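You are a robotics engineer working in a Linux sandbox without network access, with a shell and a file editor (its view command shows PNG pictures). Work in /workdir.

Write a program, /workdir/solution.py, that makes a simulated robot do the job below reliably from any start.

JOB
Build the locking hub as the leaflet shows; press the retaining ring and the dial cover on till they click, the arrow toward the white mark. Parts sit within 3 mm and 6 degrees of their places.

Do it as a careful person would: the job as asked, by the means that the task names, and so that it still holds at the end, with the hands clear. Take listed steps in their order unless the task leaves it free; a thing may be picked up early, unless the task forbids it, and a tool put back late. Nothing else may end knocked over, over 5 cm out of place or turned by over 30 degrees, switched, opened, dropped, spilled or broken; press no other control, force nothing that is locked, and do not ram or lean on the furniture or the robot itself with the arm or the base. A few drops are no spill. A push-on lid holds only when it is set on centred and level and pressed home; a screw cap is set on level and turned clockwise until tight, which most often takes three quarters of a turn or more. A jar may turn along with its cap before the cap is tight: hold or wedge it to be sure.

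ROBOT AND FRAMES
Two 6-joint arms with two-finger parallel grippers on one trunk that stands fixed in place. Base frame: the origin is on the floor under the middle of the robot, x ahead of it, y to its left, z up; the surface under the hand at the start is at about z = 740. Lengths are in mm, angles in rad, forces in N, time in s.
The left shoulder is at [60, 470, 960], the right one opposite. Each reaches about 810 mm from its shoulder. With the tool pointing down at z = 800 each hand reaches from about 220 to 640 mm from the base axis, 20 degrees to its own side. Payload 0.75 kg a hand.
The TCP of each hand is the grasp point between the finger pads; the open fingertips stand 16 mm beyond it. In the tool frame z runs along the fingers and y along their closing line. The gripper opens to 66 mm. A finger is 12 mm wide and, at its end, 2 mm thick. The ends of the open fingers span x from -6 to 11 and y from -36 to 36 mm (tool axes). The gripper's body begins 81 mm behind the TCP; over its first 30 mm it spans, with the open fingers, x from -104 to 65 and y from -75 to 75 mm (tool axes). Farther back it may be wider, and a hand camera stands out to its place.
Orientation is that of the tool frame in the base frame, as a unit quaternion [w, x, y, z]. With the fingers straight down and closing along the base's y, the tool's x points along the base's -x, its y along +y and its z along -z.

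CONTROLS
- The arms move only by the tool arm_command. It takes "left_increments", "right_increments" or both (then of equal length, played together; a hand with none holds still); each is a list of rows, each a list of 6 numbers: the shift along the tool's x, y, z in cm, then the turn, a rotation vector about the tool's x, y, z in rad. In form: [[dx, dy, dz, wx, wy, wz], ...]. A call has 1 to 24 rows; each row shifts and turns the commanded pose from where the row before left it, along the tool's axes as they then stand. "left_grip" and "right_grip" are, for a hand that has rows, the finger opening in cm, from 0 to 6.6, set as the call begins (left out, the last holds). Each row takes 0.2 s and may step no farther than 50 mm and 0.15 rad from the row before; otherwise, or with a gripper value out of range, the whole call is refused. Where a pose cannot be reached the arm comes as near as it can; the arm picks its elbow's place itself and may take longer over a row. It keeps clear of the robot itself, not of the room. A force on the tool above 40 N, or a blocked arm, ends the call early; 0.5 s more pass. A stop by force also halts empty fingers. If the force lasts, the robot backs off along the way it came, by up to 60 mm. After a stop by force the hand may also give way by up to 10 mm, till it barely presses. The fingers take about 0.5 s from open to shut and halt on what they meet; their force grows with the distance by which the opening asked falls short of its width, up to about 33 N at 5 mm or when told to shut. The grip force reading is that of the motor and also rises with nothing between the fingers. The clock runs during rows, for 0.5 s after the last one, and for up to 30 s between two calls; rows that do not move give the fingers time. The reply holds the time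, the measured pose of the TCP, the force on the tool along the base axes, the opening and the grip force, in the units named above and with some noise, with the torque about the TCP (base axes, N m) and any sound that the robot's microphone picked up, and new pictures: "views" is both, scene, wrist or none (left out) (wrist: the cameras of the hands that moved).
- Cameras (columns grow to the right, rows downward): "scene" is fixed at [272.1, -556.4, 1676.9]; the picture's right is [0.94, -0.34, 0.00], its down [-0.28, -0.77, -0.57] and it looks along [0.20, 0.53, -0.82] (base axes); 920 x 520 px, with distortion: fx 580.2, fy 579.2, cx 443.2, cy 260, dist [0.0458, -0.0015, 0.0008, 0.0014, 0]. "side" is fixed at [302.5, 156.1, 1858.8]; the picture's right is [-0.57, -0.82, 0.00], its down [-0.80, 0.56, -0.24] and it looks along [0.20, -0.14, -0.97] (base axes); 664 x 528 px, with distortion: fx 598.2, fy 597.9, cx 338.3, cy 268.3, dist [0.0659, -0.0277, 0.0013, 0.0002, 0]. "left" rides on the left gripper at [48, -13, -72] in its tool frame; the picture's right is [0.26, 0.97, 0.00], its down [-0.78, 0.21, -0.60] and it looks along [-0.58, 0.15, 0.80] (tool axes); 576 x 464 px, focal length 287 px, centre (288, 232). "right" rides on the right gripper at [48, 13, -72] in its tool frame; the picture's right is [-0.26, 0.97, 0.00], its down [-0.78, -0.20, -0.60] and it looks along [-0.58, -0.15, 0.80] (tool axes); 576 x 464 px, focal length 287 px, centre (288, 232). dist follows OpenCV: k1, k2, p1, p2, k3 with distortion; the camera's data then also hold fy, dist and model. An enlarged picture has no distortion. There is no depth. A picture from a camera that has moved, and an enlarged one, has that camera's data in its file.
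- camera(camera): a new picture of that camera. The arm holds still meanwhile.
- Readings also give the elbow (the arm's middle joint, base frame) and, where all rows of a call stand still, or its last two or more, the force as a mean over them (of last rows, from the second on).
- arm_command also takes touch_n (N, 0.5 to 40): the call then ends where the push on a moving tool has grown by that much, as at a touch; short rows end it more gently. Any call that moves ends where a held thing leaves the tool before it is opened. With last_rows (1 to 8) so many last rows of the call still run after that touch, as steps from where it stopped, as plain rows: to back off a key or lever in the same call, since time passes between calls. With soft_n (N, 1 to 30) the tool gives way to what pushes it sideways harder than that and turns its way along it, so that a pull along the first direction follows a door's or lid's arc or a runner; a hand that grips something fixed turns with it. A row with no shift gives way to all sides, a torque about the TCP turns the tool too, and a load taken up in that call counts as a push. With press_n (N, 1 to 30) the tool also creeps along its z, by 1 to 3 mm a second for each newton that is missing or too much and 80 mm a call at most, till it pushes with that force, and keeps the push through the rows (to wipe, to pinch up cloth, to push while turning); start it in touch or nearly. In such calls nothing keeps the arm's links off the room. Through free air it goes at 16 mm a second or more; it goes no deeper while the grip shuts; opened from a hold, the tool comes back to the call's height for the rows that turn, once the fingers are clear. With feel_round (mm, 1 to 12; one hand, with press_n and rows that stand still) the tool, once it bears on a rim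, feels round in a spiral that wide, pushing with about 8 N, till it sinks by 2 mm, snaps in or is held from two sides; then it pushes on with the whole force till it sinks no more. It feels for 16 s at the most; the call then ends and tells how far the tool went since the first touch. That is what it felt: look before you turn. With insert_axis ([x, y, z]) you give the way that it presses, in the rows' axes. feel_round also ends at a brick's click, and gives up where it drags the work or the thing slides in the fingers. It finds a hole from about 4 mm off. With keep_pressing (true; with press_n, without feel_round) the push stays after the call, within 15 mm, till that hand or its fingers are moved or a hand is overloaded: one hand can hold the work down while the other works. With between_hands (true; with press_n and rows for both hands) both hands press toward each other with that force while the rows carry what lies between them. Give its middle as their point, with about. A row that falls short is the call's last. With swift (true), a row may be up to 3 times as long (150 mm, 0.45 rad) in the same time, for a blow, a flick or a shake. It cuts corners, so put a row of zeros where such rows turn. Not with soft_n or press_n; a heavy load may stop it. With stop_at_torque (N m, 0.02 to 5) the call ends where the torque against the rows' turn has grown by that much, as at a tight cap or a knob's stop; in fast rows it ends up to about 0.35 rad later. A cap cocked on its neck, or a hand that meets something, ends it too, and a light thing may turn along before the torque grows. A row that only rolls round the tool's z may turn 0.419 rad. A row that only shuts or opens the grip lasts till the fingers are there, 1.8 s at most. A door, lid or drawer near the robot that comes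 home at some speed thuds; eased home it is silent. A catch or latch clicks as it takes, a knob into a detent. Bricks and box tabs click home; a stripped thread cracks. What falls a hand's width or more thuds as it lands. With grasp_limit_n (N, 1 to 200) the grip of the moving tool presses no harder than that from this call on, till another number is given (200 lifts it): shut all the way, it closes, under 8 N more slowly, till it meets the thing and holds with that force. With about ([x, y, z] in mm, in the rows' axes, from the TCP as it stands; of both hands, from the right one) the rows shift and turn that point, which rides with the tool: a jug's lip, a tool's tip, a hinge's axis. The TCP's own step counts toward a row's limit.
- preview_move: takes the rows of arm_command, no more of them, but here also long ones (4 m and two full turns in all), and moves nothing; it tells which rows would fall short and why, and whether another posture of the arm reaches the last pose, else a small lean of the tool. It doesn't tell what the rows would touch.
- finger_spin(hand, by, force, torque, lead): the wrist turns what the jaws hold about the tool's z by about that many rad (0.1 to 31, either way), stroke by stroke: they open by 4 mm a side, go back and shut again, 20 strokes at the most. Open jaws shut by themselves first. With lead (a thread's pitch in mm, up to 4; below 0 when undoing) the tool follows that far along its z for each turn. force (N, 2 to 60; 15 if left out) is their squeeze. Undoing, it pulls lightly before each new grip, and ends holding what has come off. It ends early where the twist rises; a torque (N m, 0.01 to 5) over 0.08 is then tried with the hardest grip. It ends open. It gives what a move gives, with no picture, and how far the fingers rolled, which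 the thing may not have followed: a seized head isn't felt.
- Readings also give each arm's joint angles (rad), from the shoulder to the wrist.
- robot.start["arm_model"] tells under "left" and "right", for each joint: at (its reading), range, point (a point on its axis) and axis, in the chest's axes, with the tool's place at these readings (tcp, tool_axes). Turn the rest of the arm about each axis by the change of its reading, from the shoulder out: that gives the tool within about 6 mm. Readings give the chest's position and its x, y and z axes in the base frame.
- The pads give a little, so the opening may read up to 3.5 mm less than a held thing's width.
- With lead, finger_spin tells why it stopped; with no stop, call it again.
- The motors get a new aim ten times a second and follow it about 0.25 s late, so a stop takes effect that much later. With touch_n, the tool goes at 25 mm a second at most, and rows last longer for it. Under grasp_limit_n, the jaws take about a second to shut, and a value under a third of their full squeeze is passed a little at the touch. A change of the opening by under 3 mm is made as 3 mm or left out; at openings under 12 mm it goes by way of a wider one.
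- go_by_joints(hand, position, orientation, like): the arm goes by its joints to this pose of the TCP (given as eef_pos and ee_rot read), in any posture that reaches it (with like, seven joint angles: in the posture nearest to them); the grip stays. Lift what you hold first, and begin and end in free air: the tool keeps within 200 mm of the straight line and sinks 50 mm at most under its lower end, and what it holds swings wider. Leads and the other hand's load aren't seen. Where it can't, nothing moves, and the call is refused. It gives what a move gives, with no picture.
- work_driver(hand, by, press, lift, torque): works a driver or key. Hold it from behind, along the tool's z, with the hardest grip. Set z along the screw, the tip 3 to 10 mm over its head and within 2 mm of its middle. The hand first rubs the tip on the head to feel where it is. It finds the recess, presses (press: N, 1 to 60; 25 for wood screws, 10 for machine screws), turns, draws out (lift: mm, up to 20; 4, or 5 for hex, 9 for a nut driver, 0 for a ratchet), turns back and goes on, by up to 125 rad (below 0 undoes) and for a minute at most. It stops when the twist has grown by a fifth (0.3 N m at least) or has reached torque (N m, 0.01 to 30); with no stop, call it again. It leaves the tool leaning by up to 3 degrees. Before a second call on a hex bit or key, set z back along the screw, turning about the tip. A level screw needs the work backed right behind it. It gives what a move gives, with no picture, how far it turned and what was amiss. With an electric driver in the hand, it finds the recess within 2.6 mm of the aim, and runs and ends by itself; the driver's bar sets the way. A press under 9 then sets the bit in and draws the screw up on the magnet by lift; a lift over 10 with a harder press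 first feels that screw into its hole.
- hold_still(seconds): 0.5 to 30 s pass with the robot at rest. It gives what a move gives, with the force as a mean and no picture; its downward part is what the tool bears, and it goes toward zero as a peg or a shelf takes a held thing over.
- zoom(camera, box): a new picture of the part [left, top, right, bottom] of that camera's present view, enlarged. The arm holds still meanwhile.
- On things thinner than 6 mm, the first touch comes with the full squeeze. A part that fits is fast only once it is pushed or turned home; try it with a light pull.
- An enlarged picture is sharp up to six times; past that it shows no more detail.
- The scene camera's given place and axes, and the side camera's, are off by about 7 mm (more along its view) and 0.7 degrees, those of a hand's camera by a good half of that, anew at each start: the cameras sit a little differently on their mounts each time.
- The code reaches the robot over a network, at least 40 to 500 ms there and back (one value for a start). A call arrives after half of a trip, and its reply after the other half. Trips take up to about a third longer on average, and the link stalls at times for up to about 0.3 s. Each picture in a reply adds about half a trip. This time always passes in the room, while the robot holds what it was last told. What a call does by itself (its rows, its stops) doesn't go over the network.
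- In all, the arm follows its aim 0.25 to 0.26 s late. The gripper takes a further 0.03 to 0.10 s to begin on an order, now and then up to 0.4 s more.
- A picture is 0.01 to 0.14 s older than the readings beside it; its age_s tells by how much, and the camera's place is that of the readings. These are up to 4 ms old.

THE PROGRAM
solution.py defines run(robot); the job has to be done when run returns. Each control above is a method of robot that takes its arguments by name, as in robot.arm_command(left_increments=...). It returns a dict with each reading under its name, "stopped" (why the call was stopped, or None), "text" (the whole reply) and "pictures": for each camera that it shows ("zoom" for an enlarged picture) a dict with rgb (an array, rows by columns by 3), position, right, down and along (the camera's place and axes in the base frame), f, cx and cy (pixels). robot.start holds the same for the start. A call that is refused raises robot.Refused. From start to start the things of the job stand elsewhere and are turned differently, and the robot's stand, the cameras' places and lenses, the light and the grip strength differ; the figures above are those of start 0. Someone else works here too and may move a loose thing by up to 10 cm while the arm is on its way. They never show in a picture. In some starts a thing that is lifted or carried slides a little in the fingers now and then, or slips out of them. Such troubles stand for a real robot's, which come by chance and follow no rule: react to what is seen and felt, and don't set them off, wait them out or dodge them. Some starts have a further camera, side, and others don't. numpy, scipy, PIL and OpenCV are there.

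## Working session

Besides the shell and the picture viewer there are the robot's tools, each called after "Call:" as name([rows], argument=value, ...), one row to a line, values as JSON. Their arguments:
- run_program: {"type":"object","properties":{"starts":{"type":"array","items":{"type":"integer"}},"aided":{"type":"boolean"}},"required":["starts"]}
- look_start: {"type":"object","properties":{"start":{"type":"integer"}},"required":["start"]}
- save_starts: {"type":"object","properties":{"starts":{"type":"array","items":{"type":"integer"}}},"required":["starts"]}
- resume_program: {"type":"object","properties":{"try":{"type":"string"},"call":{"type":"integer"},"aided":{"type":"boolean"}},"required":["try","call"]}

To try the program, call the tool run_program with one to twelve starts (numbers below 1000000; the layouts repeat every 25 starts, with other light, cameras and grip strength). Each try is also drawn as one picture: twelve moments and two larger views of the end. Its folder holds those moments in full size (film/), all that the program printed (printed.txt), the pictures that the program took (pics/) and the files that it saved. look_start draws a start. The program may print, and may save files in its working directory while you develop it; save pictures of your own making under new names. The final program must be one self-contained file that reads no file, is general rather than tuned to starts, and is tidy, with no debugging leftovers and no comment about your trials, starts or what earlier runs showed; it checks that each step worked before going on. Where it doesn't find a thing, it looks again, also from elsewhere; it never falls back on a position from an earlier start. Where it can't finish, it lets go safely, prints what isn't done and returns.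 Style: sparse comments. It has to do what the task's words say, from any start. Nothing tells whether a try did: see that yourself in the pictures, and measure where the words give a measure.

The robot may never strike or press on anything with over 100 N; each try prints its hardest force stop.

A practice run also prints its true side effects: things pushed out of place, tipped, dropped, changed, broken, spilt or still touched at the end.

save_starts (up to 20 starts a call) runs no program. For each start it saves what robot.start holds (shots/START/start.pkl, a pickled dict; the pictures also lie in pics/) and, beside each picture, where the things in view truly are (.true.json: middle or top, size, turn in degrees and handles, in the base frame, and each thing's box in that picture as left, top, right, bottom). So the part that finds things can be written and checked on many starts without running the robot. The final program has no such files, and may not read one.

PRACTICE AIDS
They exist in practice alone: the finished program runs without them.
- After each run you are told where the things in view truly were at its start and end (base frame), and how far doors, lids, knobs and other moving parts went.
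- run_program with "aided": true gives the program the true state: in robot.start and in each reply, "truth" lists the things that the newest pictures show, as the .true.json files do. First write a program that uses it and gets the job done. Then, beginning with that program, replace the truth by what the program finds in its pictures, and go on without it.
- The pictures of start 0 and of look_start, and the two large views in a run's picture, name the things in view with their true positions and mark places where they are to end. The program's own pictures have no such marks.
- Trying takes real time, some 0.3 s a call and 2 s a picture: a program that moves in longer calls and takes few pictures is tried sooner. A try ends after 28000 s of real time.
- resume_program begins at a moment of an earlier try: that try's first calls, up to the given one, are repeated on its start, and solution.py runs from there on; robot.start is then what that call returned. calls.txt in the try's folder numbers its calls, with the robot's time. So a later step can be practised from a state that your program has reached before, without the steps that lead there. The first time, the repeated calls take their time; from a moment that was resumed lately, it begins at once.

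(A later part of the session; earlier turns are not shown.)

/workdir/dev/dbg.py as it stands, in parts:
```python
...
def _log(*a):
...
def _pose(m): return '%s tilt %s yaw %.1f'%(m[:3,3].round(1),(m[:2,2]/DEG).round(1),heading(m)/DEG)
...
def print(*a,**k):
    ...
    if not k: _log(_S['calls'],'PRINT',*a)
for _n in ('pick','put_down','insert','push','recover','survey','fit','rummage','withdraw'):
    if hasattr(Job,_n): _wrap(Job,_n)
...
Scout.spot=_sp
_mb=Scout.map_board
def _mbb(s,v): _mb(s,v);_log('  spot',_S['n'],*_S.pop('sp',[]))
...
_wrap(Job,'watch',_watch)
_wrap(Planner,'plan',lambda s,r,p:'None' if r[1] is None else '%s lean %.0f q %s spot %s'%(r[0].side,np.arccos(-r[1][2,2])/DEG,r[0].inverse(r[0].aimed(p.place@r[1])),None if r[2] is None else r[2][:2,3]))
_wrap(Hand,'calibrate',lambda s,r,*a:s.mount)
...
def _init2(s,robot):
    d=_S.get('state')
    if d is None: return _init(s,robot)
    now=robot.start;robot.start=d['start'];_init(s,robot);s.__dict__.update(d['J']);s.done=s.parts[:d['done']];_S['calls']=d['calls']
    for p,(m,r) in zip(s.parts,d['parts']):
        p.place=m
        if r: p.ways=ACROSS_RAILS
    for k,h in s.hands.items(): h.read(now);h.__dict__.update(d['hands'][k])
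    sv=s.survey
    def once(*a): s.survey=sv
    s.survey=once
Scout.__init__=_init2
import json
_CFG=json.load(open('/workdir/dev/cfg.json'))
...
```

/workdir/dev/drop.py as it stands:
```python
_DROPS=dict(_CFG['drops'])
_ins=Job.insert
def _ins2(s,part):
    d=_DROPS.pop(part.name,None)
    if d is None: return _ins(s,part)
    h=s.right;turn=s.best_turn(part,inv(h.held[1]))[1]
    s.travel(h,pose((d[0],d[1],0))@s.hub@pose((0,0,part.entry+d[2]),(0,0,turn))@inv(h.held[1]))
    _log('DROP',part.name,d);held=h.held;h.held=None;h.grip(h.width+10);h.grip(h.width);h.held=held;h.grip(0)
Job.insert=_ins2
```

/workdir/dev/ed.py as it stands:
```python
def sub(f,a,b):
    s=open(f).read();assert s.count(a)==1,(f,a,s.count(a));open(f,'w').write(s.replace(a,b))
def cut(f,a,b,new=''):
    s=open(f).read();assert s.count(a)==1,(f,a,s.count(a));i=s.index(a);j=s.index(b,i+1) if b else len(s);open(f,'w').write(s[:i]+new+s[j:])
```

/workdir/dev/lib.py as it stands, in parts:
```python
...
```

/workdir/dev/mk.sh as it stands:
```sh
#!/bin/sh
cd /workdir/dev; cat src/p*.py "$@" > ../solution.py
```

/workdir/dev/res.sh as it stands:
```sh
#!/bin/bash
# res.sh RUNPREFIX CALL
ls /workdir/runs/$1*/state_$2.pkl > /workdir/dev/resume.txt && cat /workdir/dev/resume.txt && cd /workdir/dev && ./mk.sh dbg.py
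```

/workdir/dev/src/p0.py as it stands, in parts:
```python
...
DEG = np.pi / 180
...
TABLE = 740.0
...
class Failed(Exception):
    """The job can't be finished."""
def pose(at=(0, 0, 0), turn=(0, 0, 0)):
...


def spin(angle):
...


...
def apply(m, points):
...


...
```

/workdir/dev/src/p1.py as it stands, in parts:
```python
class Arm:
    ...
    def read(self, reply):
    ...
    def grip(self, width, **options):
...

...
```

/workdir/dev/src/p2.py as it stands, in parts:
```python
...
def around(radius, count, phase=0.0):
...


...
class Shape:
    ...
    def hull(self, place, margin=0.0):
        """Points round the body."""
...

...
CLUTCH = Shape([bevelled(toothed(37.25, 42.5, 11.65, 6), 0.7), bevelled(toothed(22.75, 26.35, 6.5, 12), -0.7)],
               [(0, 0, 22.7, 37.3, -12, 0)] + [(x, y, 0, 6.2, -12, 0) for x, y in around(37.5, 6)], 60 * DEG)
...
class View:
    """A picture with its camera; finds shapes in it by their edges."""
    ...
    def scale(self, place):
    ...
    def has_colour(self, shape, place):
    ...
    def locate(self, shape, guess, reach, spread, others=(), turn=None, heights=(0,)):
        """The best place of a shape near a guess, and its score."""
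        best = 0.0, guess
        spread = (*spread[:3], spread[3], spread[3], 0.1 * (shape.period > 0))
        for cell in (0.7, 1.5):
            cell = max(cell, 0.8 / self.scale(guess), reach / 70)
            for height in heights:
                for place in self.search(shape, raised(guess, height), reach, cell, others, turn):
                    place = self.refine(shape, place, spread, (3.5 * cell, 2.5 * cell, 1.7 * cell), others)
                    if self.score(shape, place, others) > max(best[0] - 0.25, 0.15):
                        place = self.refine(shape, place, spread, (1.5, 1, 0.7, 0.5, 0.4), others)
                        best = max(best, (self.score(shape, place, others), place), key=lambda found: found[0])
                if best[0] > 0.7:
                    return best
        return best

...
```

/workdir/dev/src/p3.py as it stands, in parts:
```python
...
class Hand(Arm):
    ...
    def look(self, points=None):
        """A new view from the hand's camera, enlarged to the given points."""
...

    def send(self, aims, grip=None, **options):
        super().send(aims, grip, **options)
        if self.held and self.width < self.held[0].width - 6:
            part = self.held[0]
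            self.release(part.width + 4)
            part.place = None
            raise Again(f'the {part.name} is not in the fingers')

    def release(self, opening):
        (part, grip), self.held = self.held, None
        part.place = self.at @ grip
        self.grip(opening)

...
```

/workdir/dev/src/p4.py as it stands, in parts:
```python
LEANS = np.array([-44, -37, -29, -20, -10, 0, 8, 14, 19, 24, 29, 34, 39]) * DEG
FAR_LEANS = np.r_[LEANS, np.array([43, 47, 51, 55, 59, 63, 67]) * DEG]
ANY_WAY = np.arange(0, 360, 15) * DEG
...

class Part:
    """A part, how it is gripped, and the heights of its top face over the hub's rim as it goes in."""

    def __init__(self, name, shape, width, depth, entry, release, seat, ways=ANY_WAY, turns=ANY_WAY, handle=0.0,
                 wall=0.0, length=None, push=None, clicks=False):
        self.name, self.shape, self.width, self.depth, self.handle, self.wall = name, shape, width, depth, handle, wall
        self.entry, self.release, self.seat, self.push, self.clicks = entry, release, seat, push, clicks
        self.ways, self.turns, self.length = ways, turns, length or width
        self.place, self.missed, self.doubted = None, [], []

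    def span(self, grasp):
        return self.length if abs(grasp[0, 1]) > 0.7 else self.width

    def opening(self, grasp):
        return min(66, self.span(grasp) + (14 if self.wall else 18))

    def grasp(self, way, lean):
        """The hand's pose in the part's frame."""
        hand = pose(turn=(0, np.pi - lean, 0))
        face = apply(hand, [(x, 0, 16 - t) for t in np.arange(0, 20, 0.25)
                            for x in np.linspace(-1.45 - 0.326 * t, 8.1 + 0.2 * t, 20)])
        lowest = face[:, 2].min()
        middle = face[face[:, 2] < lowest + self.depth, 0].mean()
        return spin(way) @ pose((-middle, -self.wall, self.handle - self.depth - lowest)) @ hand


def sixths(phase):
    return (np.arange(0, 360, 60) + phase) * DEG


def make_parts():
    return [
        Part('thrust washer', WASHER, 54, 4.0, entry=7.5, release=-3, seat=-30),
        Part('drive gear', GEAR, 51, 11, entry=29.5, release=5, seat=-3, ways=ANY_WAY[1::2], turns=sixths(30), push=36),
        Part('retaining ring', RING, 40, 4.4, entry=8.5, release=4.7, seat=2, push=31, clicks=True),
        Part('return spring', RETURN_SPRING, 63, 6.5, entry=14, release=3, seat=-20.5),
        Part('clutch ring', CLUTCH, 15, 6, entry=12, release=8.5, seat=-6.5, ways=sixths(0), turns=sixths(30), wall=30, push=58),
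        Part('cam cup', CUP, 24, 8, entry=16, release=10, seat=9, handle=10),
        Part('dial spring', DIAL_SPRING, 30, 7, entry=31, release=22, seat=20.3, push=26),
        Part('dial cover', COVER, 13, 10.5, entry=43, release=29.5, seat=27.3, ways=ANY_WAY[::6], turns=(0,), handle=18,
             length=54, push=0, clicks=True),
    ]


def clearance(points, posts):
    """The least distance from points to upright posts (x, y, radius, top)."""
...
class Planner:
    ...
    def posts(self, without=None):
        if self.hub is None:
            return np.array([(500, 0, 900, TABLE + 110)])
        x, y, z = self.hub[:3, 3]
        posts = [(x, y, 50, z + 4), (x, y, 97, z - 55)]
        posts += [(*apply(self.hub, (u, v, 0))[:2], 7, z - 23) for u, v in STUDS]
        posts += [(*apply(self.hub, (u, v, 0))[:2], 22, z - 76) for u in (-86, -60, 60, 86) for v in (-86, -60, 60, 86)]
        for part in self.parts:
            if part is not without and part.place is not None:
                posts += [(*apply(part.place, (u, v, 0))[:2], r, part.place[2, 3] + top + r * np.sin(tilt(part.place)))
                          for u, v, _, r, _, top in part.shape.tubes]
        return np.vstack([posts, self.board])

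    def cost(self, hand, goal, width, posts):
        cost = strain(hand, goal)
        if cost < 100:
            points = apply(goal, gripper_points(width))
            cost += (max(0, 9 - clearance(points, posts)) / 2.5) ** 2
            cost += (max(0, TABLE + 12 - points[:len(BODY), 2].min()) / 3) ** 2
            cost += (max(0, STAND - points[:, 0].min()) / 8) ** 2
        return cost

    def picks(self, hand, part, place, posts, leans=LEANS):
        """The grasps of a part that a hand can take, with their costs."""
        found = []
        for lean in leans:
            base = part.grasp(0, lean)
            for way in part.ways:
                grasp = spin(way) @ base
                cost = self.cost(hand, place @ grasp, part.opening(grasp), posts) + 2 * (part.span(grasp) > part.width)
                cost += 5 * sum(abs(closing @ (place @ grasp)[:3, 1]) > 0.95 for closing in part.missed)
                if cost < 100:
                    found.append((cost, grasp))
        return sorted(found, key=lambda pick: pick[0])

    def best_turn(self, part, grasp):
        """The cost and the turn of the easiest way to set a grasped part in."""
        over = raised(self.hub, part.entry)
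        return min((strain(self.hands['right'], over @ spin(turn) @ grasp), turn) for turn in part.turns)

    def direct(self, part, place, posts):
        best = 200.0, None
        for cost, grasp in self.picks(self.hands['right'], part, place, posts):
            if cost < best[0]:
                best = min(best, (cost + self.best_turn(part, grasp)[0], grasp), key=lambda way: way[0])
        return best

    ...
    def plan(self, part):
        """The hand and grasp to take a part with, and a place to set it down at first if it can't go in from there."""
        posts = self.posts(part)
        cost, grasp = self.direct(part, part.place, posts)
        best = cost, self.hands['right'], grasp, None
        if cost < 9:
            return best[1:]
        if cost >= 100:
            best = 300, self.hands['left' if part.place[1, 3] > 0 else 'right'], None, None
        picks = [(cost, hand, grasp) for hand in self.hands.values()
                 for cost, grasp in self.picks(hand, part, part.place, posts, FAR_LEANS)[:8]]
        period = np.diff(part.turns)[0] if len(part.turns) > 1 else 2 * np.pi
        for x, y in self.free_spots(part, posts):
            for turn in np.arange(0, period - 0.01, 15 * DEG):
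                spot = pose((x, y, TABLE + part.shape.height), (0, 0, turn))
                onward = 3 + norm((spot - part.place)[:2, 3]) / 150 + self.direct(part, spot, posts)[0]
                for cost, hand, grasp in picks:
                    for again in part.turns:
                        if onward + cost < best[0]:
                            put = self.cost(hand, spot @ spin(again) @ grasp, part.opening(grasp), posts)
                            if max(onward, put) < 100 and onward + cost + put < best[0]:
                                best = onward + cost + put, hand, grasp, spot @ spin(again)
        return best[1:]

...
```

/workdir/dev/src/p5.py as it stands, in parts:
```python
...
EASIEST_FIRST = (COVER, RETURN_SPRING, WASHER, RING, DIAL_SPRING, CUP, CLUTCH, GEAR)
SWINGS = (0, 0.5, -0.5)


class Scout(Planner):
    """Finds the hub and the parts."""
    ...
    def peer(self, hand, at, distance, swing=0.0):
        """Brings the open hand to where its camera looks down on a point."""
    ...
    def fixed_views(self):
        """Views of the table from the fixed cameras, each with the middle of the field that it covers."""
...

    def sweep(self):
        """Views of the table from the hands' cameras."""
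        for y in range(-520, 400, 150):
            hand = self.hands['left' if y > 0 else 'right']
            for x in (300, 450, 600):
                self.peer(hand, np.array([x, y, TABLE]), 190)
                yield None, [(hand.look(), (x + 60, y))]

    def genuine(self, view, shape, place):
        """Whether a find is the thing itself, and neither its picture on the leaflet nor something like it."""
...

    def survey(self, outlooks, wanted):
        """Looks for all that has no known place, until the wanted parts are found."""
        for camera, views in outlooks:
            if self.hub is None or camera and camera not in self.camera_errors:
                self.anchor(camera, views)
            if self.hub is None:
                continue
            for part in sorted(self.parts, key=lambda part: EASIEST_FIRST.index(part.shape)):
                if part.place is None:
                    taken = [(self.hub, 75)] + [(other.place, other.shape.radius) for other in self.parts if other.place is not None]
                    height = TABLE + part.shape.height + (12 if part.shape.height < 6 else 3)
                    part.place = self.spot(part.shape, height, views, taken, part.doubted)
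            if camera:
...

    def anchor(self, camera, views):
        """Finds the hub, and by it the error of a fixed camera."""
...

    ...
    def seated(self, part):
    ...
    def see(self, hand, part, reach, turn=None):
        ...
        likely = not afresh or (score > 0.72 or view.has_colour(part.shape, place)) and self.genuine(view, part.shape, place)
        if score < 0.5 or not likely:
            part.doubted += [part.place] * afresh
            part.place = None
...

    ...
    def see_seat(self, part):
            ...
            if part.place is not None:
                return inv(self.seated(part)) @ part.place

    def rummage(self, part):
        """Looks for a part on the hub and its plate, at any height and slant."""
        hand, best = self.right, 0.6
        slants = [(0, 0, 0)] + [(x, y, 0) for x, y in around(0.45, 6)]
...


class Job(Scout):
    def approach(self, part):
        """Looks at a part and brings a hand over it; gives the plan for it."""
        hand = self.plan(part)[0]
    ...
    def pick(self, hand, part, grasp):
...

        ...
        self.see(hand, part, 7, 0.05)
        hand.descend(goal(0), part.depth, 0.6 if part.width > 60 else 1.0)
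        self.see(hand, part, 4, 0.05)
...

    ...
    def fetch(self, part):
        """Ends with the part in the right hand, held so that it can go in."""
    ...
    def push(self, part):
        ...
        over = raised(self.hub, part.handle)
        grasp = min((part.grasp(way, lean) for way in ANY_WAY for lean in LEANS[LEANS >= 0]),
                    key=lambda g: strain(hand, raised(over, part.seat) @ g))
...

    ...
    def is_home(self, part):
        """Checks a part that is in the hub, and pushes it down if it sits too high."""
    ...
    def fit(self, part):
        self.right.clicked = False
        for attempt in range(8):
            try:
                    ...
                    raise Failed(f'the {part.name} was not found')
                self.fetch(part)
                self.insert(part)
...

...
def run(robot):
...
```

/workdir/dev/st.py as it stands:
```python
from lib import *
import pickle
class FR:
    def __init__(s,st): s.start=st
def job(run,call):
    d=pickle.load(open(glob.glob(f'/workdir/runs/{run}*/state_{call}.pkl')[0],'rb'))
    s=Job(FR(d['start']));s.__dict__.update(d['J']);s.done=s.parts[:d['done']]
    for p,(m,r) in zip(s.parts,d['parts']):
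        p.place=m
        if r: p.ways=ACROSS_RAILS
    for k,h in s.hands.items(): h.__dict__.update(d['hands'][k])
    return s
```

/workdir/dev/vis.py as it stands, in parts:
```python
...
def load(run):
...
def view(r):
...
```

View /workdir/pics/m.png

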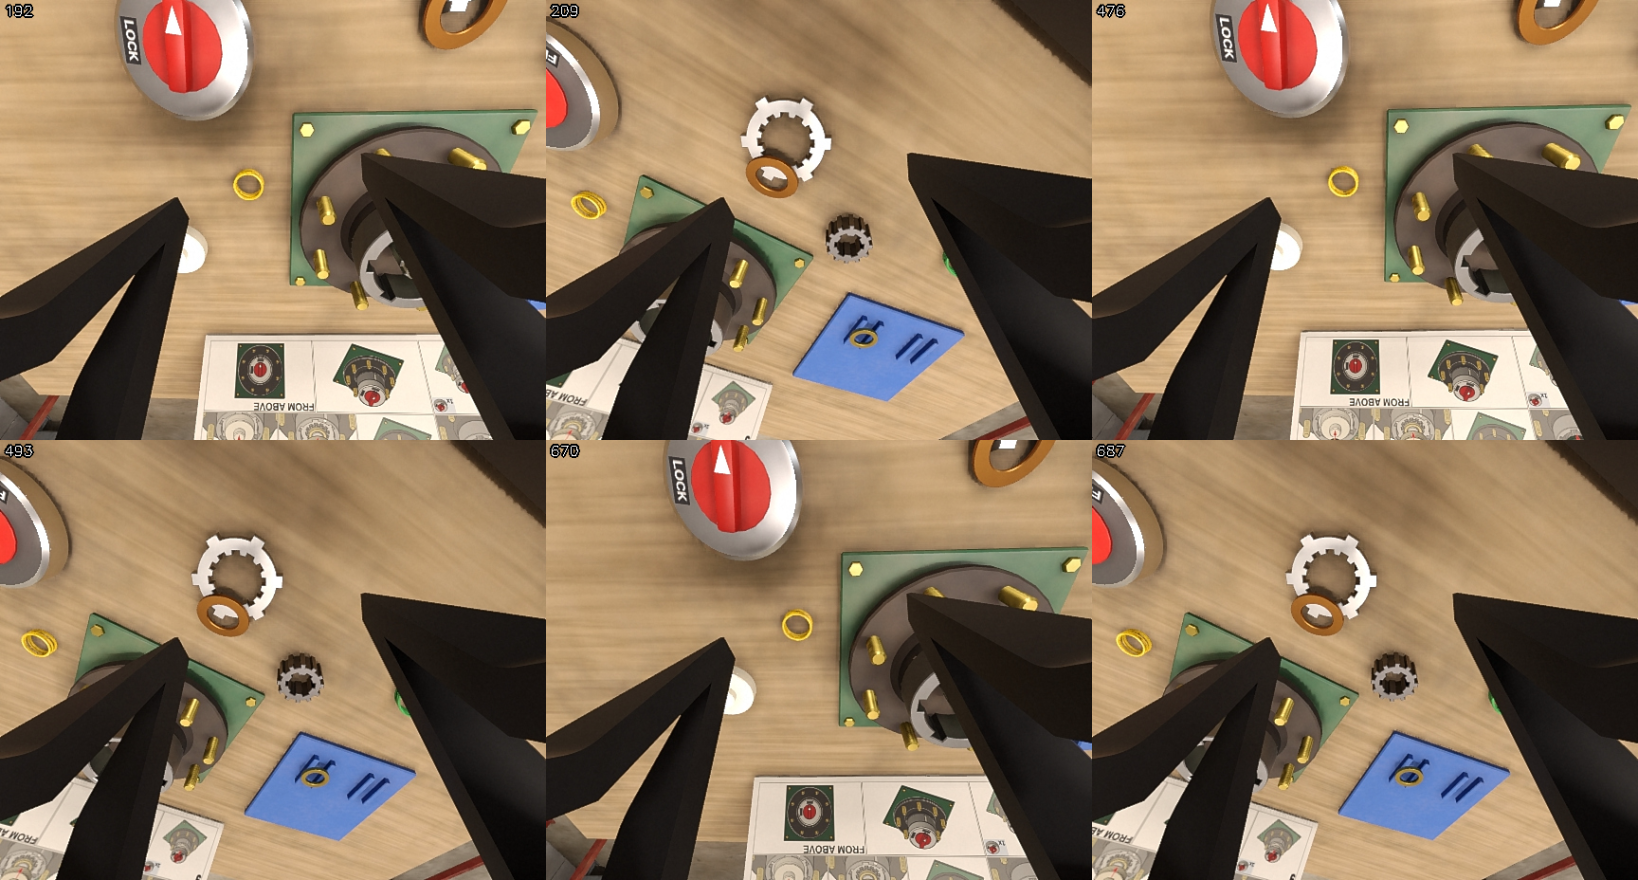

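```bash
cd /workdir/dev; cat > e.py <<'E'
from ed import *
sub('src/p2.py',"""        for cell in (0.7, 1.5):
            cell = max(cell, 0.8 / self.scale(guess), reach / 70)
""","""        for cell in np.unique(np.maximum((0.7, 1.5), max(0.8 / self.scale(guess), reach / 70))):
""")
cut('src/p5.py',"    def rummage(self, part):","\n\nclass Job","")
s=open('src/p5.py').read().replace("return inv(self.seated(part)) @ part.place\n\n\n\nclass Job","return inv(self.seated(part)) @ part.place\n\n\nclass Job");open('src/p5.py','w').write(s)
sub('src/p5.py',"""    def survey(self, outlooks, wanted):""","""    def rummage(self, part, view, field):
        \"\"\"The place of a fallen part in a view, at any slant and on whatever it has come to lie.\"\"\"
        shape, best = part.shape, (0.64, None)
        supports = np.vstack([self.posts(part), (*field, 2000, TABLE)])
        for slant in SLANTS:
            for height in range(5, 100 if norm(self.hub[:2, 3] - field) < 220 else 30, 20):
                guess = pose((*field, TABLE + shape.height + height), slant)
                score, place = view.locate(shape, guess, 125, (10, 10, 10, 0.2))
                score -= 0.12 * sum(norm((place - other)[:2, 3]) < 20 for other in part.doubted)
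                if score > best[0] and clearance(shape.hull(place), supports) < 15:
                    if view.has_colour(shape, place) and self.genuine(view, shape, place):
                        best = score, place
        return best[1]

    def survey(self, outlooks, wanted):""")
sub('src/p5.py',"SWINGS = (0, 0.5, -0.5)\n","SWINGS = (0, 0.5, -0.5)\nSLANTS = [(0, 0, 0)] + [(x, y, 0) for x, y in around(0.45, 6)]\n")
E
python e.py; cat > t13.py <<'E'
from vis import *
from st import job
s=job('041_start3',11);L=load('041_start3')
s.parts[0].place=None
F={162:(360,-520),169:(510,-520),176:(660,-520),187:(360,-370),192:(510,-370),200:(660,-370),209:(360,-220)}
loc=View.locate;R=[]
def l2(self,*a,**k):
    r=loc(self,*a,**k);R.append(r);return r
View.locate=l2
for i,f in F.items():
    v=view(L[i]);t=time.time();R.clear();m=s.rummage(s.parts[0],v,f)
    print(i,'%.1fs'%(time.time()-t),None if m is None else (m[:3,3],m[:2,2]/DEG),' '.join('%.2f'%x for x in sorted([r[0] for r in R])[::-1][:6]))
E
python t13.py
```

```text
162 1.2s None 0.77 0.73 0.41 0.40 0.39 0.36
169 1.3s None 0.57 0.57 0.56 0.56 0.54 0.50
176 1.2s None 0.58 0.58 0.58 0.57 0.49 0.47
187 1.5s None 0.46 0.45 0.45 0.44 0.43 0.43
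192 4.0s (array([ 381.57, -235.37,  759.31]), array([18.43,  4.61])) 0.79 0.57 0.55 0.48 0.48 0.48
200 3.1s None 0.72 0.68 0.59 0.58 0.58 0.58
209 4.0s (array([ 383.65, -230.96,  752.18]), array([20.77,  2.19])) 0.77 0.77 0.77 0.60 0.55 0.54
```

```bash
cd /workdir/dev; cat > e.py <<'E'
from ed import *
sub('src/p3.py',"        part.place = self.at @ grip\n        self.grip(opening)","        part.place = part.let_go = self.at @ grip\n        self.grip(opening)")
sub('src/p4.py',"self.place, self.missed, self.doubted = None, [], []","self.place, self.let_go, self.missed, self.doubted = None, None, [], []")
sub('src/p4.py',"""        posts = [(x, y, 50, z + 4), (x, y, 97, z - 55)]
""","""        posts = [(x, y, 13, z + 4), (x, y, 97, z - 55)] + [(x + u, y + v, 7, z + 2) for u, v in around(44, 24)]
""")
sub('src/p4.py',"""                cost = self.cost(hand, place @ grasp, part.opening(grasp), posts) + 2 * (part.span(grasp) > part.width)
                cost += 5 * sum(abs(closing @ (place @ grasp)[:3, 1]) > 0.95 for closing in part.missed)
""","""                closing = (place @ grasp)[:3, 1]
                cost = self.cost(hand, place @ grasp, part.opening(grasp), posts) + 2 * (part.span(grasp) > part.width)
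                cost += (closing[2] / 0.15) ** 2 + 5 * sum(abs(closing @ missed) > 0.95 for missed in part.missed)
""")
sub('src/p5.py','''    def sweep(self):
        """Views of the table from the hands' cameras."""
        for y in range(-520, 400, 150):
            hand = self.hands['left' if y > 0 else 'right']
            for x in (300, 450, 600):
                self.peer(hand, np.array([x, y, TABLE]), 190)
                yield None, [(hand.look(), (x + 60, y))]
''','''    def sweep(self, near=None):
        """Views of the table from the hands' cameras, row by row or outward from a place."""
        fields = [(x, y) for y in range(-520, 400, 150) for x in (360, 510, 660)]
        for x, y in fields if near is None else sorted(fields, key=lambda field: norm(near[:2, 3] - field)):
            hand = self.hands['left' if y > 0 else 'right']
            self.peer(hand, np.array([x - 60, y, TABLE]), 190)
            yield None, [(hand.look(), (x, y))]
''')
sub('src/p5.py',"""    def anchor(self, camera, views):""","""    def find(self, part):
        self.survey(self.fixed_views(), [part])
        if part.place is None and part.let_go is None:
            self.survey(self.sweep(), [part])
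        if part.place is None:
            for _, views in self.sweep(part.let_go):
                part.place = self.rummage(part, *views[0])
                if part.place is not None:
                    return
            raise Failed(f'the {part.name} was not found')

    def anchor(self, camera, views):""")
cut('src/p5.py',"""                if part.place is None:
                    self.survey(self.fixed_views(), [part])
                if part.place is None and attempt and""","                self.fetch(part)","""                if part.place is None and part.let_go is not None and norm((part.let_go - self.hub)[:2, 3]) < 80:
                    if self.is_home(part):
                        return
                if part.place is None:
                    self.find(part)
""")
sub('src/p5.py',"for attempt in range(8):","for attempt in range(10):")
sub('src/p5.py',"""        if score < 0.5 or not likely:
""","""        crowded = any(norm((other.place - place)[:3, 3]) < 25 for other in self.parts if other is not part and other.place is not None)
        if score < (0.64 if crowded and afresh else 0.5) or not likely:
""")
sub('dbg.py',"'fit','rummage','withdraw'","'fit','find','withdraw'")
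sub('dbg.py',"_mb=Scout.map_board","""_rum=Scout.rummage
def _ru(s,*a):
    _S['mute']=[];r=_rum(s,*a);m=_S.pop('mute');_log('  %d rummage'%_S['calls'],_S['n'],a[2],sorted(m)[-4:],None if r is None else _pose(r))
    return r
Scout.rummage=_ru
_mb=Scout.map_board""")
E
python e.py; ./mk.sh dbg.py; grep -n "def fit" -A26 src/p5.py
```

```text
409:    def fit(self, part):
410-        self.right.clicked = False
411-        for attempt in range(10):
412-            try:
413-                if attempt:
414-                    self.recover()
415-                if part.place is None and part.let_go is not None and norm((part.let_go - self.hub)[:2, 3]) < 80:
416-                    if self.is_home(part):
417-                        return
418-                if part.place is None:
419-                    self.find(part)
420-                self.fetch(part)
421-                self.insert(part)
422-                if self.is_home(part):
423-                    return
424-                print(f'Trying again: the {part.name} is not home.')
425-            except Again as trouble:
426-                print(f'Trying again: {trouble}.')
427-        raise Failed(f'the {part.name} could not be fitted')
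428-
429-    def build(self):
430-        self.survey(self.fixed_views(), self.parts)
431-        if self.hub is None:
432-            self.survey(self.sweep(), self.parts)
433-        if self.hub is None:
434-            raise Failed('the hub and its white mark were not found')
435-        for part in self.parts[len(self.done):]:
```

Call:
run_program(starts=[3], aided=true)

```text
start 3: the program ran to its end; ended at 359 s after 194 calls; force stops 0; side effects: none; picture: runs/042_start3/film.png
truly, at the start (base frame, mm): thrust washer middle [523.0, 71.0, 762.0], turned -83.0 degrees; drive gear middle [406.0, -128.0, 753.0], turned 116.0 degrees; return spring middle [353.0, 12.0, 747.0], turned -168.0 degrees; dial spring middle [523.0, -398.0, 746.0], turned 65.0 degrees; clutch ring middle [345.0, -238.0, 746.0], turned 179.0 degrees; cam cup middle [605.0, -485.0, 753.0], turned 164.0 degrees; retaining ring middle [534.0, -19.0, 762.0], turned -83.0 degrees; dial cover middle [405.0, -434.0, 766.0], turned -98.0 degrees; parts board middle [583.0, 33.0, 750.0], turned -83.0 degrees
truly, at the end (base frame, mm): thrust washer middle [473.0, -250.0, 776.0], turned 147.0 degrees; drive gear middle [406.0, -128.0, 753.0], turned 116.0 degrees; return spring middle [353.0, 12.0, 747.0], turned -168.0 degrees; dial spring middle [523.0, -398.0, 746.0], turned 65.0 degrees; clutch ring middle [345.0, -238.0, 746.0], turned 179.0 degrees; cam cup middle [605.0, -485.0, 753.0], turned 164.0 degrees; retaining ring middle [534.0, -19.0, 762.0], turned -83.0 degrees; dial cover middle [405.0, -434.0, 766.0], turned -98.0 degrees
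Trying again: the thrust washer is not where it was.
Trying again: the thrust washer is not in the fingers.
Trying again: the thrust washer was not gripped well.
Trying again: the thrust washer was not gripped well.
Trying again: the thrust washer was not gripped well.
Trying again: the thrust washer was not gripped well.
Trying again: the thrust washer was not gripped well.
Trying again: the thrust washer was not gripped well.
Trying again: the thrust washer was not gripped well.
Trying again: the thrust washer was not gripped well.
Stopped: the thrust washer could not be fitted. Not fitted: thrust washer, drive gear, retaining ring, return spring, clutch ring, cam cup, dial spring, dial cover
```

```bash
cd /workdir/dev; grep -n -B8 'not where it was' ../runs/042_start3/log.txt | cut -c1-170 | head -30; awk '/DROP/{f=1} f' ../runs/042_start3/log.txt | grep -v 'WASHER r8' | cut -c1-190 | head -60
```

```text
30-  34 plan (0) right lean 0 q [ 1.01 -0.71  1.42  0.02  0.86 -0.04] spot None
31-   v21 WASHER r50 0.88 [305.9 -68.9 739.8] d [  6.1  11.2 -12.3] tilt [-0.3 -0.2] yaw -60.6 0.2s
32-   v22 RAILS r3 0.00 [305.4 -69.3 735.7] d [0. 0. 0.] tilt [-0. -0.] yaw -60.6 0.3s
33-   v23 RETURN_SPRING r20 0.69 [352.7  14.3 742.9] d [-1.2 -0.6  3.1] tilt [-3.1 -6.6] yaw 0.0 0.2s
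34-  39 plan (0) right lean 0 q [ 1.02 -0.65  1.36  0.02  0.85 -0.03] spot None
35-      T thrust washer [262.0, -20.0, 742.0] -147.0 0
36-  41 grip (1) 66 -> 65.9
37-   v24 WASHER r30 0.00 [305.4 -69.3 739.7] d [0. 0. 0.] tilt [-0. -0.] yaw -60.6 0.4s
38:42 PRINT Trying again: the thrust washer is not where it was.
DROP thrust washer [-75, -20, 20]
      T thrust washer [476.0, -250.0, 787.0] 152.0 25
  71 grip (1) 61 -> 61.2
      T thrust washer [472.0, -250.0, 776.0] 147.0 0
  72 grip (1) 61 -> 61.2
  74 grip (1) 58 -> 57.7
74 PRINT Trying again: the thrust washer is not in the fingers.
74 recover
  77 grip (1) 66 -> 65.5
   v33 STUDDED_HUB r12 0.84 [ 560.2 -250.6  827.1] d [ 0.6 -0.5  0.4] tilt [ 0.  -0.2] yaw -178.8 0.2s
   v43 STUDDED_HUB r12 0.83 [ 560.3 -249.8  827.6] d [0.1 0.9 0.4] tilt [-0.2 -0.4] yaw -178.8 0.2s
   v53 STUDDED_HUB r12 0.85 [ 559.1 -251.2  826.5] d [-1.  -0.9 -0.8] tilt [0.8 0.4] yaw -178.8 0.3s
  82 see_seat (7) None
82 find thrust washer
82 survey  
  spot 64 WASHER 0.95
  89 survey (7) hub [ 560. -251.  827.] board 232 thrust [ 2. -1.] drive [-1.  1.] retaining [ -1. -18.] return [5. 4.] clutch [-2.  1.] cam [-2.  0.] dial [-1. -0.] dial [-2.  1.]
  89 plan (0) right lean 0 q [ 0.56 -0.75  1.46 -0.2   0.78 -0.35] spot None
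   v64 WASHER r50 0.84 [ 473.3 -249.8  776. ] d [-0.7  0.7 10.9] tilt [-0.4 -1.3] yaw -0.3 0.1s
   v65 RAILS r3 0.27 [ 473.3 -250.4  771.9] d [0.5 1.4 0. ] tilt [-0. -0.] yaw -12.4 0.3s
  91 plan (0) right lean 20 q [ 0.64 -0.7   1.36 -0.39  1.01 -1.27] spot None
  93 grip (1) 66 -> 65.5
   v66 WASHER r30 0.89 [ 472.4 -251.   775.6] d [-0.4  0.9 -0.2] tilt [-0.3  0.5] yaw -12.4 0.1s
94 pick right thrust washer 
  97 descend True 0.4,-0.3,7 -0.2,0.4,3 -0.3,0.6,-0
   v67 WASHER r7 0.88 [ 472.3 -251.6  775.5] d [ 0.2 -1.  -0.1] tilt [ 0.4 -0.1] yaw -12.4 0.1s
  105 descend False -0.7,1.6,11 -1.2,0.2,7 -1.5,0.0,7 -0.3,-0.2,7 0.3,-0.2,4 -0.2,-0.9,2(F5) 0.1,-0.7,2(F5) 0.5,-0.3,2(F9)
   v68 WASHER r4 0.86 [ 472.6 -251.9  775.6] d [ 0.1 -0.2  0. ] tilt [ 0.1 -0.1] yaw -12.4 0.1s
      T thrust washer [473.0, -250.0, 776.0] 147.0 0
  107 grip (1) 0 -> 56.9
  108 grip (1) 66 -> 64.4
108 PRINT Trying again: the thrust washer was not gripped well.
108 recover
  109 plan (0) right lean 14 q [ 0.43 -0.84  1.6   0.24  0.59 -0.59] spot None
   v69 WASHER r50 0.87 [ 474.  -252.   775.4] d [-0.5 -1.1  0.1] tilt [-0.2  0.7] yaw -12.3 0.1s
   v70 RAILS r3 0.36 [ 477.2 -248.4  771. ] d [ 3.6  2.4 -0.4] tilt [ 0.2 -0.1] yaw 0.6 0.3s
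  111 plan (0) right lean 19 q [ 0.56 -0.86  1.67 -0.35  0.49  0.82] spot None
  113 grip (1) 66 -> 65.9
   v71 WASHER r30 0.82 [ 473.7 -253.8  775.8] d [ 0.2 -3.   0.3] tilt [-0.1  1.1] yaw 0.6 0.1s
114 pick right thrust washer 
  116 descend False -0.4,0.5,17 -0.2,0.6,17(F24)
   v72 WASHER r7 0.82 [ 474.5 -253.   775.6] d [ 0.9 -0.2 -0.1] tilt [ 0.3 -0.2] yaw 0.6 0.1s
  118 descend False -1.4,0.9,28 -1.3,0.9,28(F28)
   v73 WASHER r4 0.82 [ 474.8 -253.1  775.7] d [0. 0. 0.] tilt [ 0.2 -0.1] yaw 0.6 0.1s
119 PRINT Trying again: the thrust washer was not gripped well.
119 recover
  120 plan (0) right lean 19 q [ 0.55 -0.86  1.66 -0.35  0.51  0.82] spot None
   v74 WASHER r50 0.87 [ 473.4 -249.2  775.7] d [-1.6  4.   0. ] tilt [ 0.2 -1.2] yaw 0.6 0.1s
   v75 RAILS r3 0.27 [ 474.  -253.8  771.1] d [ 0.3 -2.5 -0.4] tilt [0.2 0. ] yaw -11.7 0.4s
  122 plan (0) right lean 29 q [ 0.34 -0.87  1.76  0.85  0.43  1.65] spot None
  125 grip (1) 66 -> 65.9
   v76 WASHER r30 0.88 [ 473.5 -250.1  776.9] d [-0.2  1.2  1.4] tilt [ 0.5 -1.4] yaw -11.7 0.1s
126 pick right thrust washer 
  129 descend True -0.0,1.7,9 1.2,0.2,6 0.6,-0.7,1
   v77 WASHER r7 0.88 [ 474. -251.  777.] d [0.1 0.3 0.3] tilt [-0.1  0.5] yaw -11.7 0.1s
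  134 descend False 0.5,-1.2,11 0.9,-0.9,10 0.9,-0.8,8(F6) 1.0,-0.7,8(F5) 1.0,-0.7,8(F6)
   v78 WASHER r4 0.87 [ 474.3 -250.8  776.9] d [ 0.4  0.  -0.2] tilt [ 0.2 -0.2] yaw -11.7 0.1s
135 PRINT Trying again: the thrust washer was not gripped well.
135 recover
  136 plan (0) right lean 29 q [ 0.71 -0.67  1.35 -0.59  1.05 -1.1 ] spot None
```

```bash
cd /workdir/dev; cat > e.py <<'E'
from ed import *
cut('src/p4.py',"class Part:","def sixths",'''class Part:
    """A part, how it is gripped, and the heights of its top face over the hub's rim as it goes in."""

    def __init__(self, name, shape, width, depth, entry, release, seat, ways=ANY_WAY, turns=ANY_WAY, handle=0.0,
                 length=None, push=None, clicks=False):
        self.name, self.shape, self.width, self.length, self.depth, self.handle = name, shape, width, length, depth, handle
        self.entry, self.release, self.seat, self.push, self.clicks = entry, release, seat, push, clicks
        self.ways, self.turns = ways, turns
        self.place, self.let_go, self.missed, self.doubted = None, None, [], []
        inner, outer = shape.tubes[0, 2:4]
        self.wall = outer - inner
        # A grasp is centred or straddles the wall; the clutch ring is too wide for the first kind.
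        self.offsets = [0] * (width is not None) + [-(inner + outer) / 2, (inner + outer) / 2] * int(inner > 0 and depth < 8)

    def straddles(self, grasp):
        return abs(grasp[:3, 3] @ grasp[:3, 1]) > 9 and len(self.offsets) > 1

    def span(self, grasp):
        if self.straddles(grasp):
            return self.wall
        return self.length if self.length and abs(grasp[0, 1]) > 0.7 else self.width

    def opening(self, grasp):
        return min(66, self.span(grasp) + (14 if self.straddles(grasp) else 18))

    def grasp(self, way, lean, offset=0.0):
        """The hand's pose in the part's frame."""
        hand = pose(turn=(0, np.pi - lean, 0))
        face = apply(hand, [(x, 0, 16 - t) for t in np.arange(0, 20, 0.25)
                            for x in np.linspace(-1.45 - 0.326 * t, 8.1 + 0.2 * t, 20)])
        lowest = face[:, 2].min()
        middle = face[face[:, 2] < lowest + self.depth, 0].mean()
        return spin(way) @ pose((-middle, offset, self.handle - self.depth - lowest)) @ hand


''')
sub('src/p4.py',"Part('clutch ring', CLUTCH, 15, 6, entry=12, release=8.5, seat=-6.5, ways=sixths(0), turns=sixths(30), wall=30, push=58)","Part('clutch ring', CLUTCH, None, 6, entry=12, release=8.5, seat=-6.5, ways=sixths(0), turns=sixths(30), push=58)")
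cut('src/p4.py',"    def picks(self","    def best_turn",'''    def picks(self, hand, part, place, posts, leans, offsets):
        """The grasps of a part that a hand can take, with their costs."""
        found = []
        for base in (part.grasp(0, lean, offset) for lean in leans for offset in offsets):
            for way in part.ways:
                grasp = spin(way) @ base
                closing = (place @ grasp)[:3, 1]
                cost = self.cost(hand, place @ grasp, part.opening(grasp), posts) + (closing[2] / 0.15) ** 2
                cost += 2 * (part.span(grasp) == part.length) + 6 * (part.straddles(grasp) and part.width is not None)
                cost += 5 * sum(abs(closing @ missed) > 0.95 for missed in part.missed)
                if cost < 100:
                    found.append((cost, grasp))
        return sorted(found, key=lambda pick: pick[0])

''')
sub('src/p4.py',"self.picks(self.hands['right'], part, place, posts):","self.picks(self.hands['right'], part, place, posts, LEANS, part.offsets[:1]):")
sub('src/p4.py',"posts, FAR_LEANS)[:8]]","posts, FAR_LEANS, part.offsets)[:8]]")
sub('src/p3.py',"""        if self.held and self.width < self.held[0].width - 6:
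            part = self.held[0]
            self.release(part.width + 4)
            part.place = None
""","""        part, grip = self.held or (None, None)
        if part and self.width < part.span(inv(grip)) - 6:
            self.release(part.span(inv(grip)) + 4)
            part.place = None
""")
sub('src/p3.py',"""    def send(self, aims, grip=None, **options):
        super().send(aims, grip, **options)
""","""    def send(self, aims, **options):
        super().send(aims, **options)
""")
sub('src/p5.py',"0.6 if part.width > 60 else 1.0","0.6 if part.span(grasp) > 60 else 1.0")
sub('src/p5.py',"grasp = min((part.grasp(way, lean) for way in ANY_WAY for lean in LEANS[LEANS >= 0]),","grasp = min((part.grasp(way, lean) for way in ANY_WAY for lean in LEANS[LEANS >= 0]),")
sub('dbg.py',"'%s lean %.0f q %s spot %s'%(r[0].side,","'%s lean %.0f q %s spot %s'%(r[0].side+' wall'*int(p.straddles(r[1])),")
E
python e.py; grep -n "def push" -A16 src/p5.py; cat > t14.py <<'E'
from st import *
s=job('042_start3',11)
for p in s.parts:
    t=time.time();h,g,sp=s.plan(p);print(p.name,p.offsets,h.side,p.straddles(g),p.span(g),None if sp is None else sp[:2,3],'%.1fs'%(time.time()-t))
p=s.parts[0];p.place=pose((473,-250,777))
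h,g,sp=s.plan(p);print(p.name,h.side,p.straddles(g),p.span(g),np.arccos(-g[2,2])/DEG,None if sp is None else sp[:2,3],s.cost(h,p.place@g,p.opening(g),s.posts(p)))
E
python t14.py
```

```text
359:    def push(self, part):
360-        """Presses a part down with the fingertips."""
361-        hand = self.right
362-        hand.grip(part.push)
363-        over = raised(self.hub, part.handle)
364-        grasp = min((part.grasp(way, lean) for way in ANY_WAY for lean in LEANS[LEANS >= 0]),
365-                    key=lambda g: strain(hand, raised(over, part.seat) @ g))
366-        tips = apply(grasp, [(x, 0, 16) for x in (-1.45, 8.1)])
367-        grasp = pose(-tips[tips[:, 2].argmin()]) @ grasp
368-        self.travel(hand, raised(over, max(0, (part.place - self.hub)[2, 3]) + 22) @ grasp)
369-        if part.shape is not COVER:
370-            self.see_hub(hand.look(HUB.hull(self.hub, 15)), [(part.shape, part.place)])
371-        hand.descend(raised(self.hub, part.handle + part.seat - 4) @ grasp, 10, firm=8)
372-        if part.clicks:
373-            self.press()
374-        hand.rise(35)
375-
thrust washer [0, np.float64(-21.625), np.float64(21.625)] left False 54 [380. -60.] 4.8s
drive gear [0] right False 51 None 0.2s
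retaining ring [0, np.float64(-16.55), np.float64(16.55)] right True 6.9 [ 480. -100.] 5.8s
return spring [0, np.float64(-30.25), np.float64(30.25)] right False 63 None 0.4s
clutch ring [np.float64(-30.0), np.float64(30.0)] right True 14.599999999999998 None 0.1s
cam cup [0] right False 24 None 0.3s
dial spring [0, np.float64(-14.0), np.float64(14.0)] right False 30 None 0.3s
dial cover [0] right False 13 None 0.1s
thrust washer right False 54 28.999999999999996 None 11.773345329270956
```

```bash
cd /workdir/dev; cat > e.py <<'E'
from ed import *
sub('src/p4.py',"> 9 and len(self.offsets) > 1","> 9")
sub('src/p4.py',"+ 6 * (part.straddles","+ 10 * (part.straddles")
sub('src/p4.py',"""            cost += (max(0, 9 - clearance(points, posts)) / 2.5) ** 2
""","""            room = clearance(points, posts)
            cost += (max(0, 9 - room) / 2.5) ** 2 + 4 * max(0, 4 - room)
""")
E
python e.py; python t14.py; cat > t15.py <<'E'
from st import *
import re
for d in sorted(glob.glob('/workdir/runs/03[4-8]*')):
    fs=sorted(int(re.findall(r'state_(\d+)',f)[0]) for f in glob.glob(d+'/state_*.pkl'))
    if not fs: continue
    s=job(os.path.basename(d),fs[0]);o=[]
    if s.done or s.hub is None: continue
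    for p in s.parts:
        if p.place is None: continue
        h,g,sp=s.plan(p)
        o.append('-' if g is None else '%s%s%s%.0f'%(h.side[0],'W'*int(p.straddles(g) and p.width is not None),'>'*(sp is not None),s.cost(h,p.place@g,p.opening(g),s.posts(p))))
        p.place=None
    print(os.path.basename(d),*o,flush=True)
E
timeout 570 python t15.py
```

```text
thrust washer [0, np.float64(-21.625), np.float64(21.625)] left False 54 [380. -60.] 4.3s
drive gear [0] right False 51 None 0.2s
retaining ring [0, np.float64(-16.55), np.float64(16.55)] right True 6.9 [ 480. -100.] 5.4s
return spring [0, np.float64(-30.25), np.float64(30.25)] right False 63 None 0.3s
clutch ring [np.float64(-30.0), np.float64(30.0)] right True 14.599999999999998 None 0.1s
cam cup [0] right False 24 None 0.2s
dial spring [0, np.float64(-14.0), np.float64(14.0)] right False 30 None 0.2s
dial cover [0] right False 13 None 0.0s
thrust washer right False 54 28.999999999999996 None 22.938574608429168
034_start1 lW>23 r0 lW>1 l>36 r0 r1 r0 r3
034_start2 l>26 l>26 r1 r0 r0 r0 r1
034_start3 lW>0 r0 rW>6 r0 r0 r0 r0 r0
034_start4 l>5 r1 lW>1 l>6 r3 r2 r4 r>1
035_start2 l>23 l>7 lW>11 r1 r0 r0 r0 r1
035_start4 lW>0 r1 lW>2 l>5 r3 r2 r4 r>2
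035_start5 lW>0 l>5 lW>2 r2 r1 r1 r2 r1
035_start7 lW>0 l>0 l>2 l>3 r1 r3 r3 r2
035_start8 lW>4 l>20 l>27 l>52 r0 r0 r0 r1
035_start9 lW>1 l>40 lW>1 r1 r0 r1 r1 r0
036_start10 lW>0 l>15 l>2 r0 r0 r1 r1 r>1
036_start11 lW>0 r1 l>2 l>3 r0 r0 rW>22 r1
036_start14 l>12 r>72 lW>1 lW>12 r0 r1 r1 r1
036_start17 lW>0 l>21 l>0 r0 r0 r2 r1 r1
036_start2 l>24 l>6 lW>6 r1 r0 r0 r0 r1
036_start8 lW>4 l>19 l>28 l>52 r0 r0 r0 r1
037_start12 lW>0 l>5 r1 r3 r0 r1 lW>5 r1
037_start13 l>28 r0 rW>4 r0 r0 r0 r1 r3
037_start15 l>0 l>17 l>0 r0 r0 r0 r0 r>1
037_start17 l>7 l>21 l>0 r0 r0 r2 r1 r1
Still running in the background as job /tmp/bash_jobs.1000/cb16e3ee8a79 (pid 8487).
```

```bash
kill -- -$(cat /tmp/bash_jobs.1000/cb16e3ee8a79/pid); cd /workdir/dev; cat > e.py <<'E'
from ed import *
sub('src/p4.py',"""            room = clearance(points, posts)
            cost += (max(0, 9 - room) / 2.5) ** 2 + 4 * max(0, 4 - room)
""","""            cost += (max(0, 9 - clearance(points, posts)) / 2.5) ** 2
""")
sub('src/p4.py',"""                cost += 2 * (part.span(grasp) == part.length) + 10 * (part.straddles(grasp) and part.width is not None)
                cost += 5 * sum(abs(closing @ missed) > 0.95 for missed in part.missed)
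""","""                spare = part.straddles(grasp) and part.width is not None
                cost += 18 * spare + 2 * (part.span(grasp) == part.length)
                if place is part.place:
                    cost += 5 * sum((abs(closing @ missed) > 0.95) * 1.0 + (not spare) for missed in part.missed)
""")
E
python e.py; python t14.py; cat > prof.py <<'E'
from st import *
import cProfile,pstats
s=job('042_start3',11)
cProfile.run('s.plan(s.parts[0])','/tmp/p');pstats.Stats('/tmp/p').sort_stats('cumtime').print_stats(14)
E
python prof.py | tail -22 | cut -c1-140
```

```text
thrust washer [0, np.float64(-21.625), np.float64(21.625)] left False 54 [380. -60.] 4.7s
drive gear [0] right False 51 None 0.2s
retaining ring [0, np.float64(-16.55), np.float64(16.55)] right False 40 None 4.8s
return spring [0, np.float64(-30.25), np.float64(30.25)] right False 63 None 0.3s
clutch ring [np.float64(-30.0), np.float64(30.0)] right True 14.599999999999998 None 0.1s
cam cup [0] right False 24 None 0.2s
dial spring [0, np.float64(-14.0), np.float64(14.0)] right False 30 None 0.3s
dial cover [0] right False 13 None 0.1s
thrust washer right False 54 28.999999999999996 None 11.773345329270956
         1837015 function calls in 5.770 seconds

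   Ordered by: cumulative time
   List reduced from 109 to 14 due to restriction <14>

   ncalls  tottime  percall  cumtime  percall filename:lineno(function)
        1    0.000    0.000    5.770    5.770 {built-in method builtins.exec}
        1    0.000    0.000    5.770    5.770 <string>:1(<module>)
        1    0.003    0.003    5.770    5.770 /workdir/dev/src/p4.py:157(plan)
       13    0.134    0.010    5.274    0.406 /workdir/dev/src/p4.py:113(picks)
     6552    0.035    0.000    4.303    0.001 /workdir/dev/src/p4.py:104(cost)
       11    0.002    0.000    3.071    0.279 /workdir/dev/src/p4.py:134(direct)
     7416    0.115    0.000    2.844    0.000 /workdir/dev/src/p4.py:70(strain)
    14832    0.663    0.000    2.113    0.000 /workdir/dev/src/p1.py:30(inverse)
     2301    1.332    0.001    1.461    0.001 /workdir/dev/src/p4.py:62(clearance)
    45339    0.239    0.000    0.985    0.000 /workdir/dev/src/p0.py:20(pose)
      276    0.001    0.000    0.681    0.002 /workdir/dev/src/p4.py:116(<genexpr>)
      263    0.176    0.001    0.680    0.003 /workdir/dev/src/p4.py:34(grasp)
    22519    0.018    0.000    0.551    0.000 /workdir/dev/src/p0.py:27(spin)

bash: kill: (-8487) - No such process
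```

```bash
cd /workdir/dev; cat > e.py <<'E'
from ed import *
sub('dbg.py',"    for k,h in s.hands.items(): h.read(now);h.__dict__.update(d['hands'][k])\n","""    for k,h in s.hands.items():
        h.read(now);h.__dict__.update(d['hands'][k])
        if _CFG.get('lost'): h.aim=h.q.copy()
    if _CFG.get('lost'): p=s.parts[d['done']];p.place=None;p.let_go=s.right.at
""")
E
python e.py; echo '{"lost":1,"exec":"drop.py","drops":{"retaining ring":[-100,-70,20],"return spring":[-12,8,20],"cam cup":[-60,-120,20],"dial spring":[-20,10,20]}}' > cfg.json; ./res.sh 042_start3 11
```

```text
/workdir/runs/042_start3/state_11.pkl
```

Call:
resume_program(try="042_start3", call=74, aided=true)

```text
start 3: the program ran to its end; ended at 1045 s after 577 calls; force stops 0; side effects: none; picture: runs/043_start3/film.png
truly, at the start (base frame, mm): thrust washer middle [523.0, 71.0, 762.0], turned -83.0 degrees; drive gear middle [406.0, -128.0, 753.0], turned 116.0 degrees; return spring middle [353.0, 12.0, 747.0], turned -168.0 degrees; dial spring middle [523.0, -398.0, 746.0], turned 65.0 degrees; clutch ring middle [345.0, -238.0, 746.0], turned 179.0 degrees; cam cup middle [605.0, -485.0, 753.0], turned 164.0 degrees; retaining ring middle [534.0, -19.0, 762.0], turned -83.0 degrees; dial cover middle [405.0, -434.0, 766.0], turned -98.0 degrees; parts board middle [583.0, 33.0, 750.0], turned -83.0 degrees
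truly, at the end (base frame, mm): thrust washer middle [560.0, -250.0, 797.0], turned 148.0 degrees; drive gear middle [560.0, -250.0, 812.0], turned 89.0 degrees; return spring middle [560.0, -250.0, 802.0], turned 163.0 degrees; dial spring middle [482.0, -256.0, 789.0], turned 40.0 degrees; clutch ring middle [560.0, -251.0, 815.0], turned 150.0 degrees; cam cup middle [560.0, -250.0, 834.0], turned -148.0 degrees; retaining ring middle [560.0, -250.0, 828.0], turned 159.0 degrees; dial cover middle [405.0, -434.0, 766.0], turned -98.0 degrees
Trying again: the thrust washer was not gripped well.
Trying again: the thrust washer was not gripped well.
Trying again: the thrust washer was not gripped well.
Trying again: the thrust washer was not gripped well.
Trying again: the retaining ring is not in the fingers.
Trying again: the return spring is not in the fingers.
Trying again: the cam cup is not in the fingers.
Trying again: the dial spring is not in the fingers.
Stopped: the dial spring was not found. Not fitted: dial spring, dial cover
```

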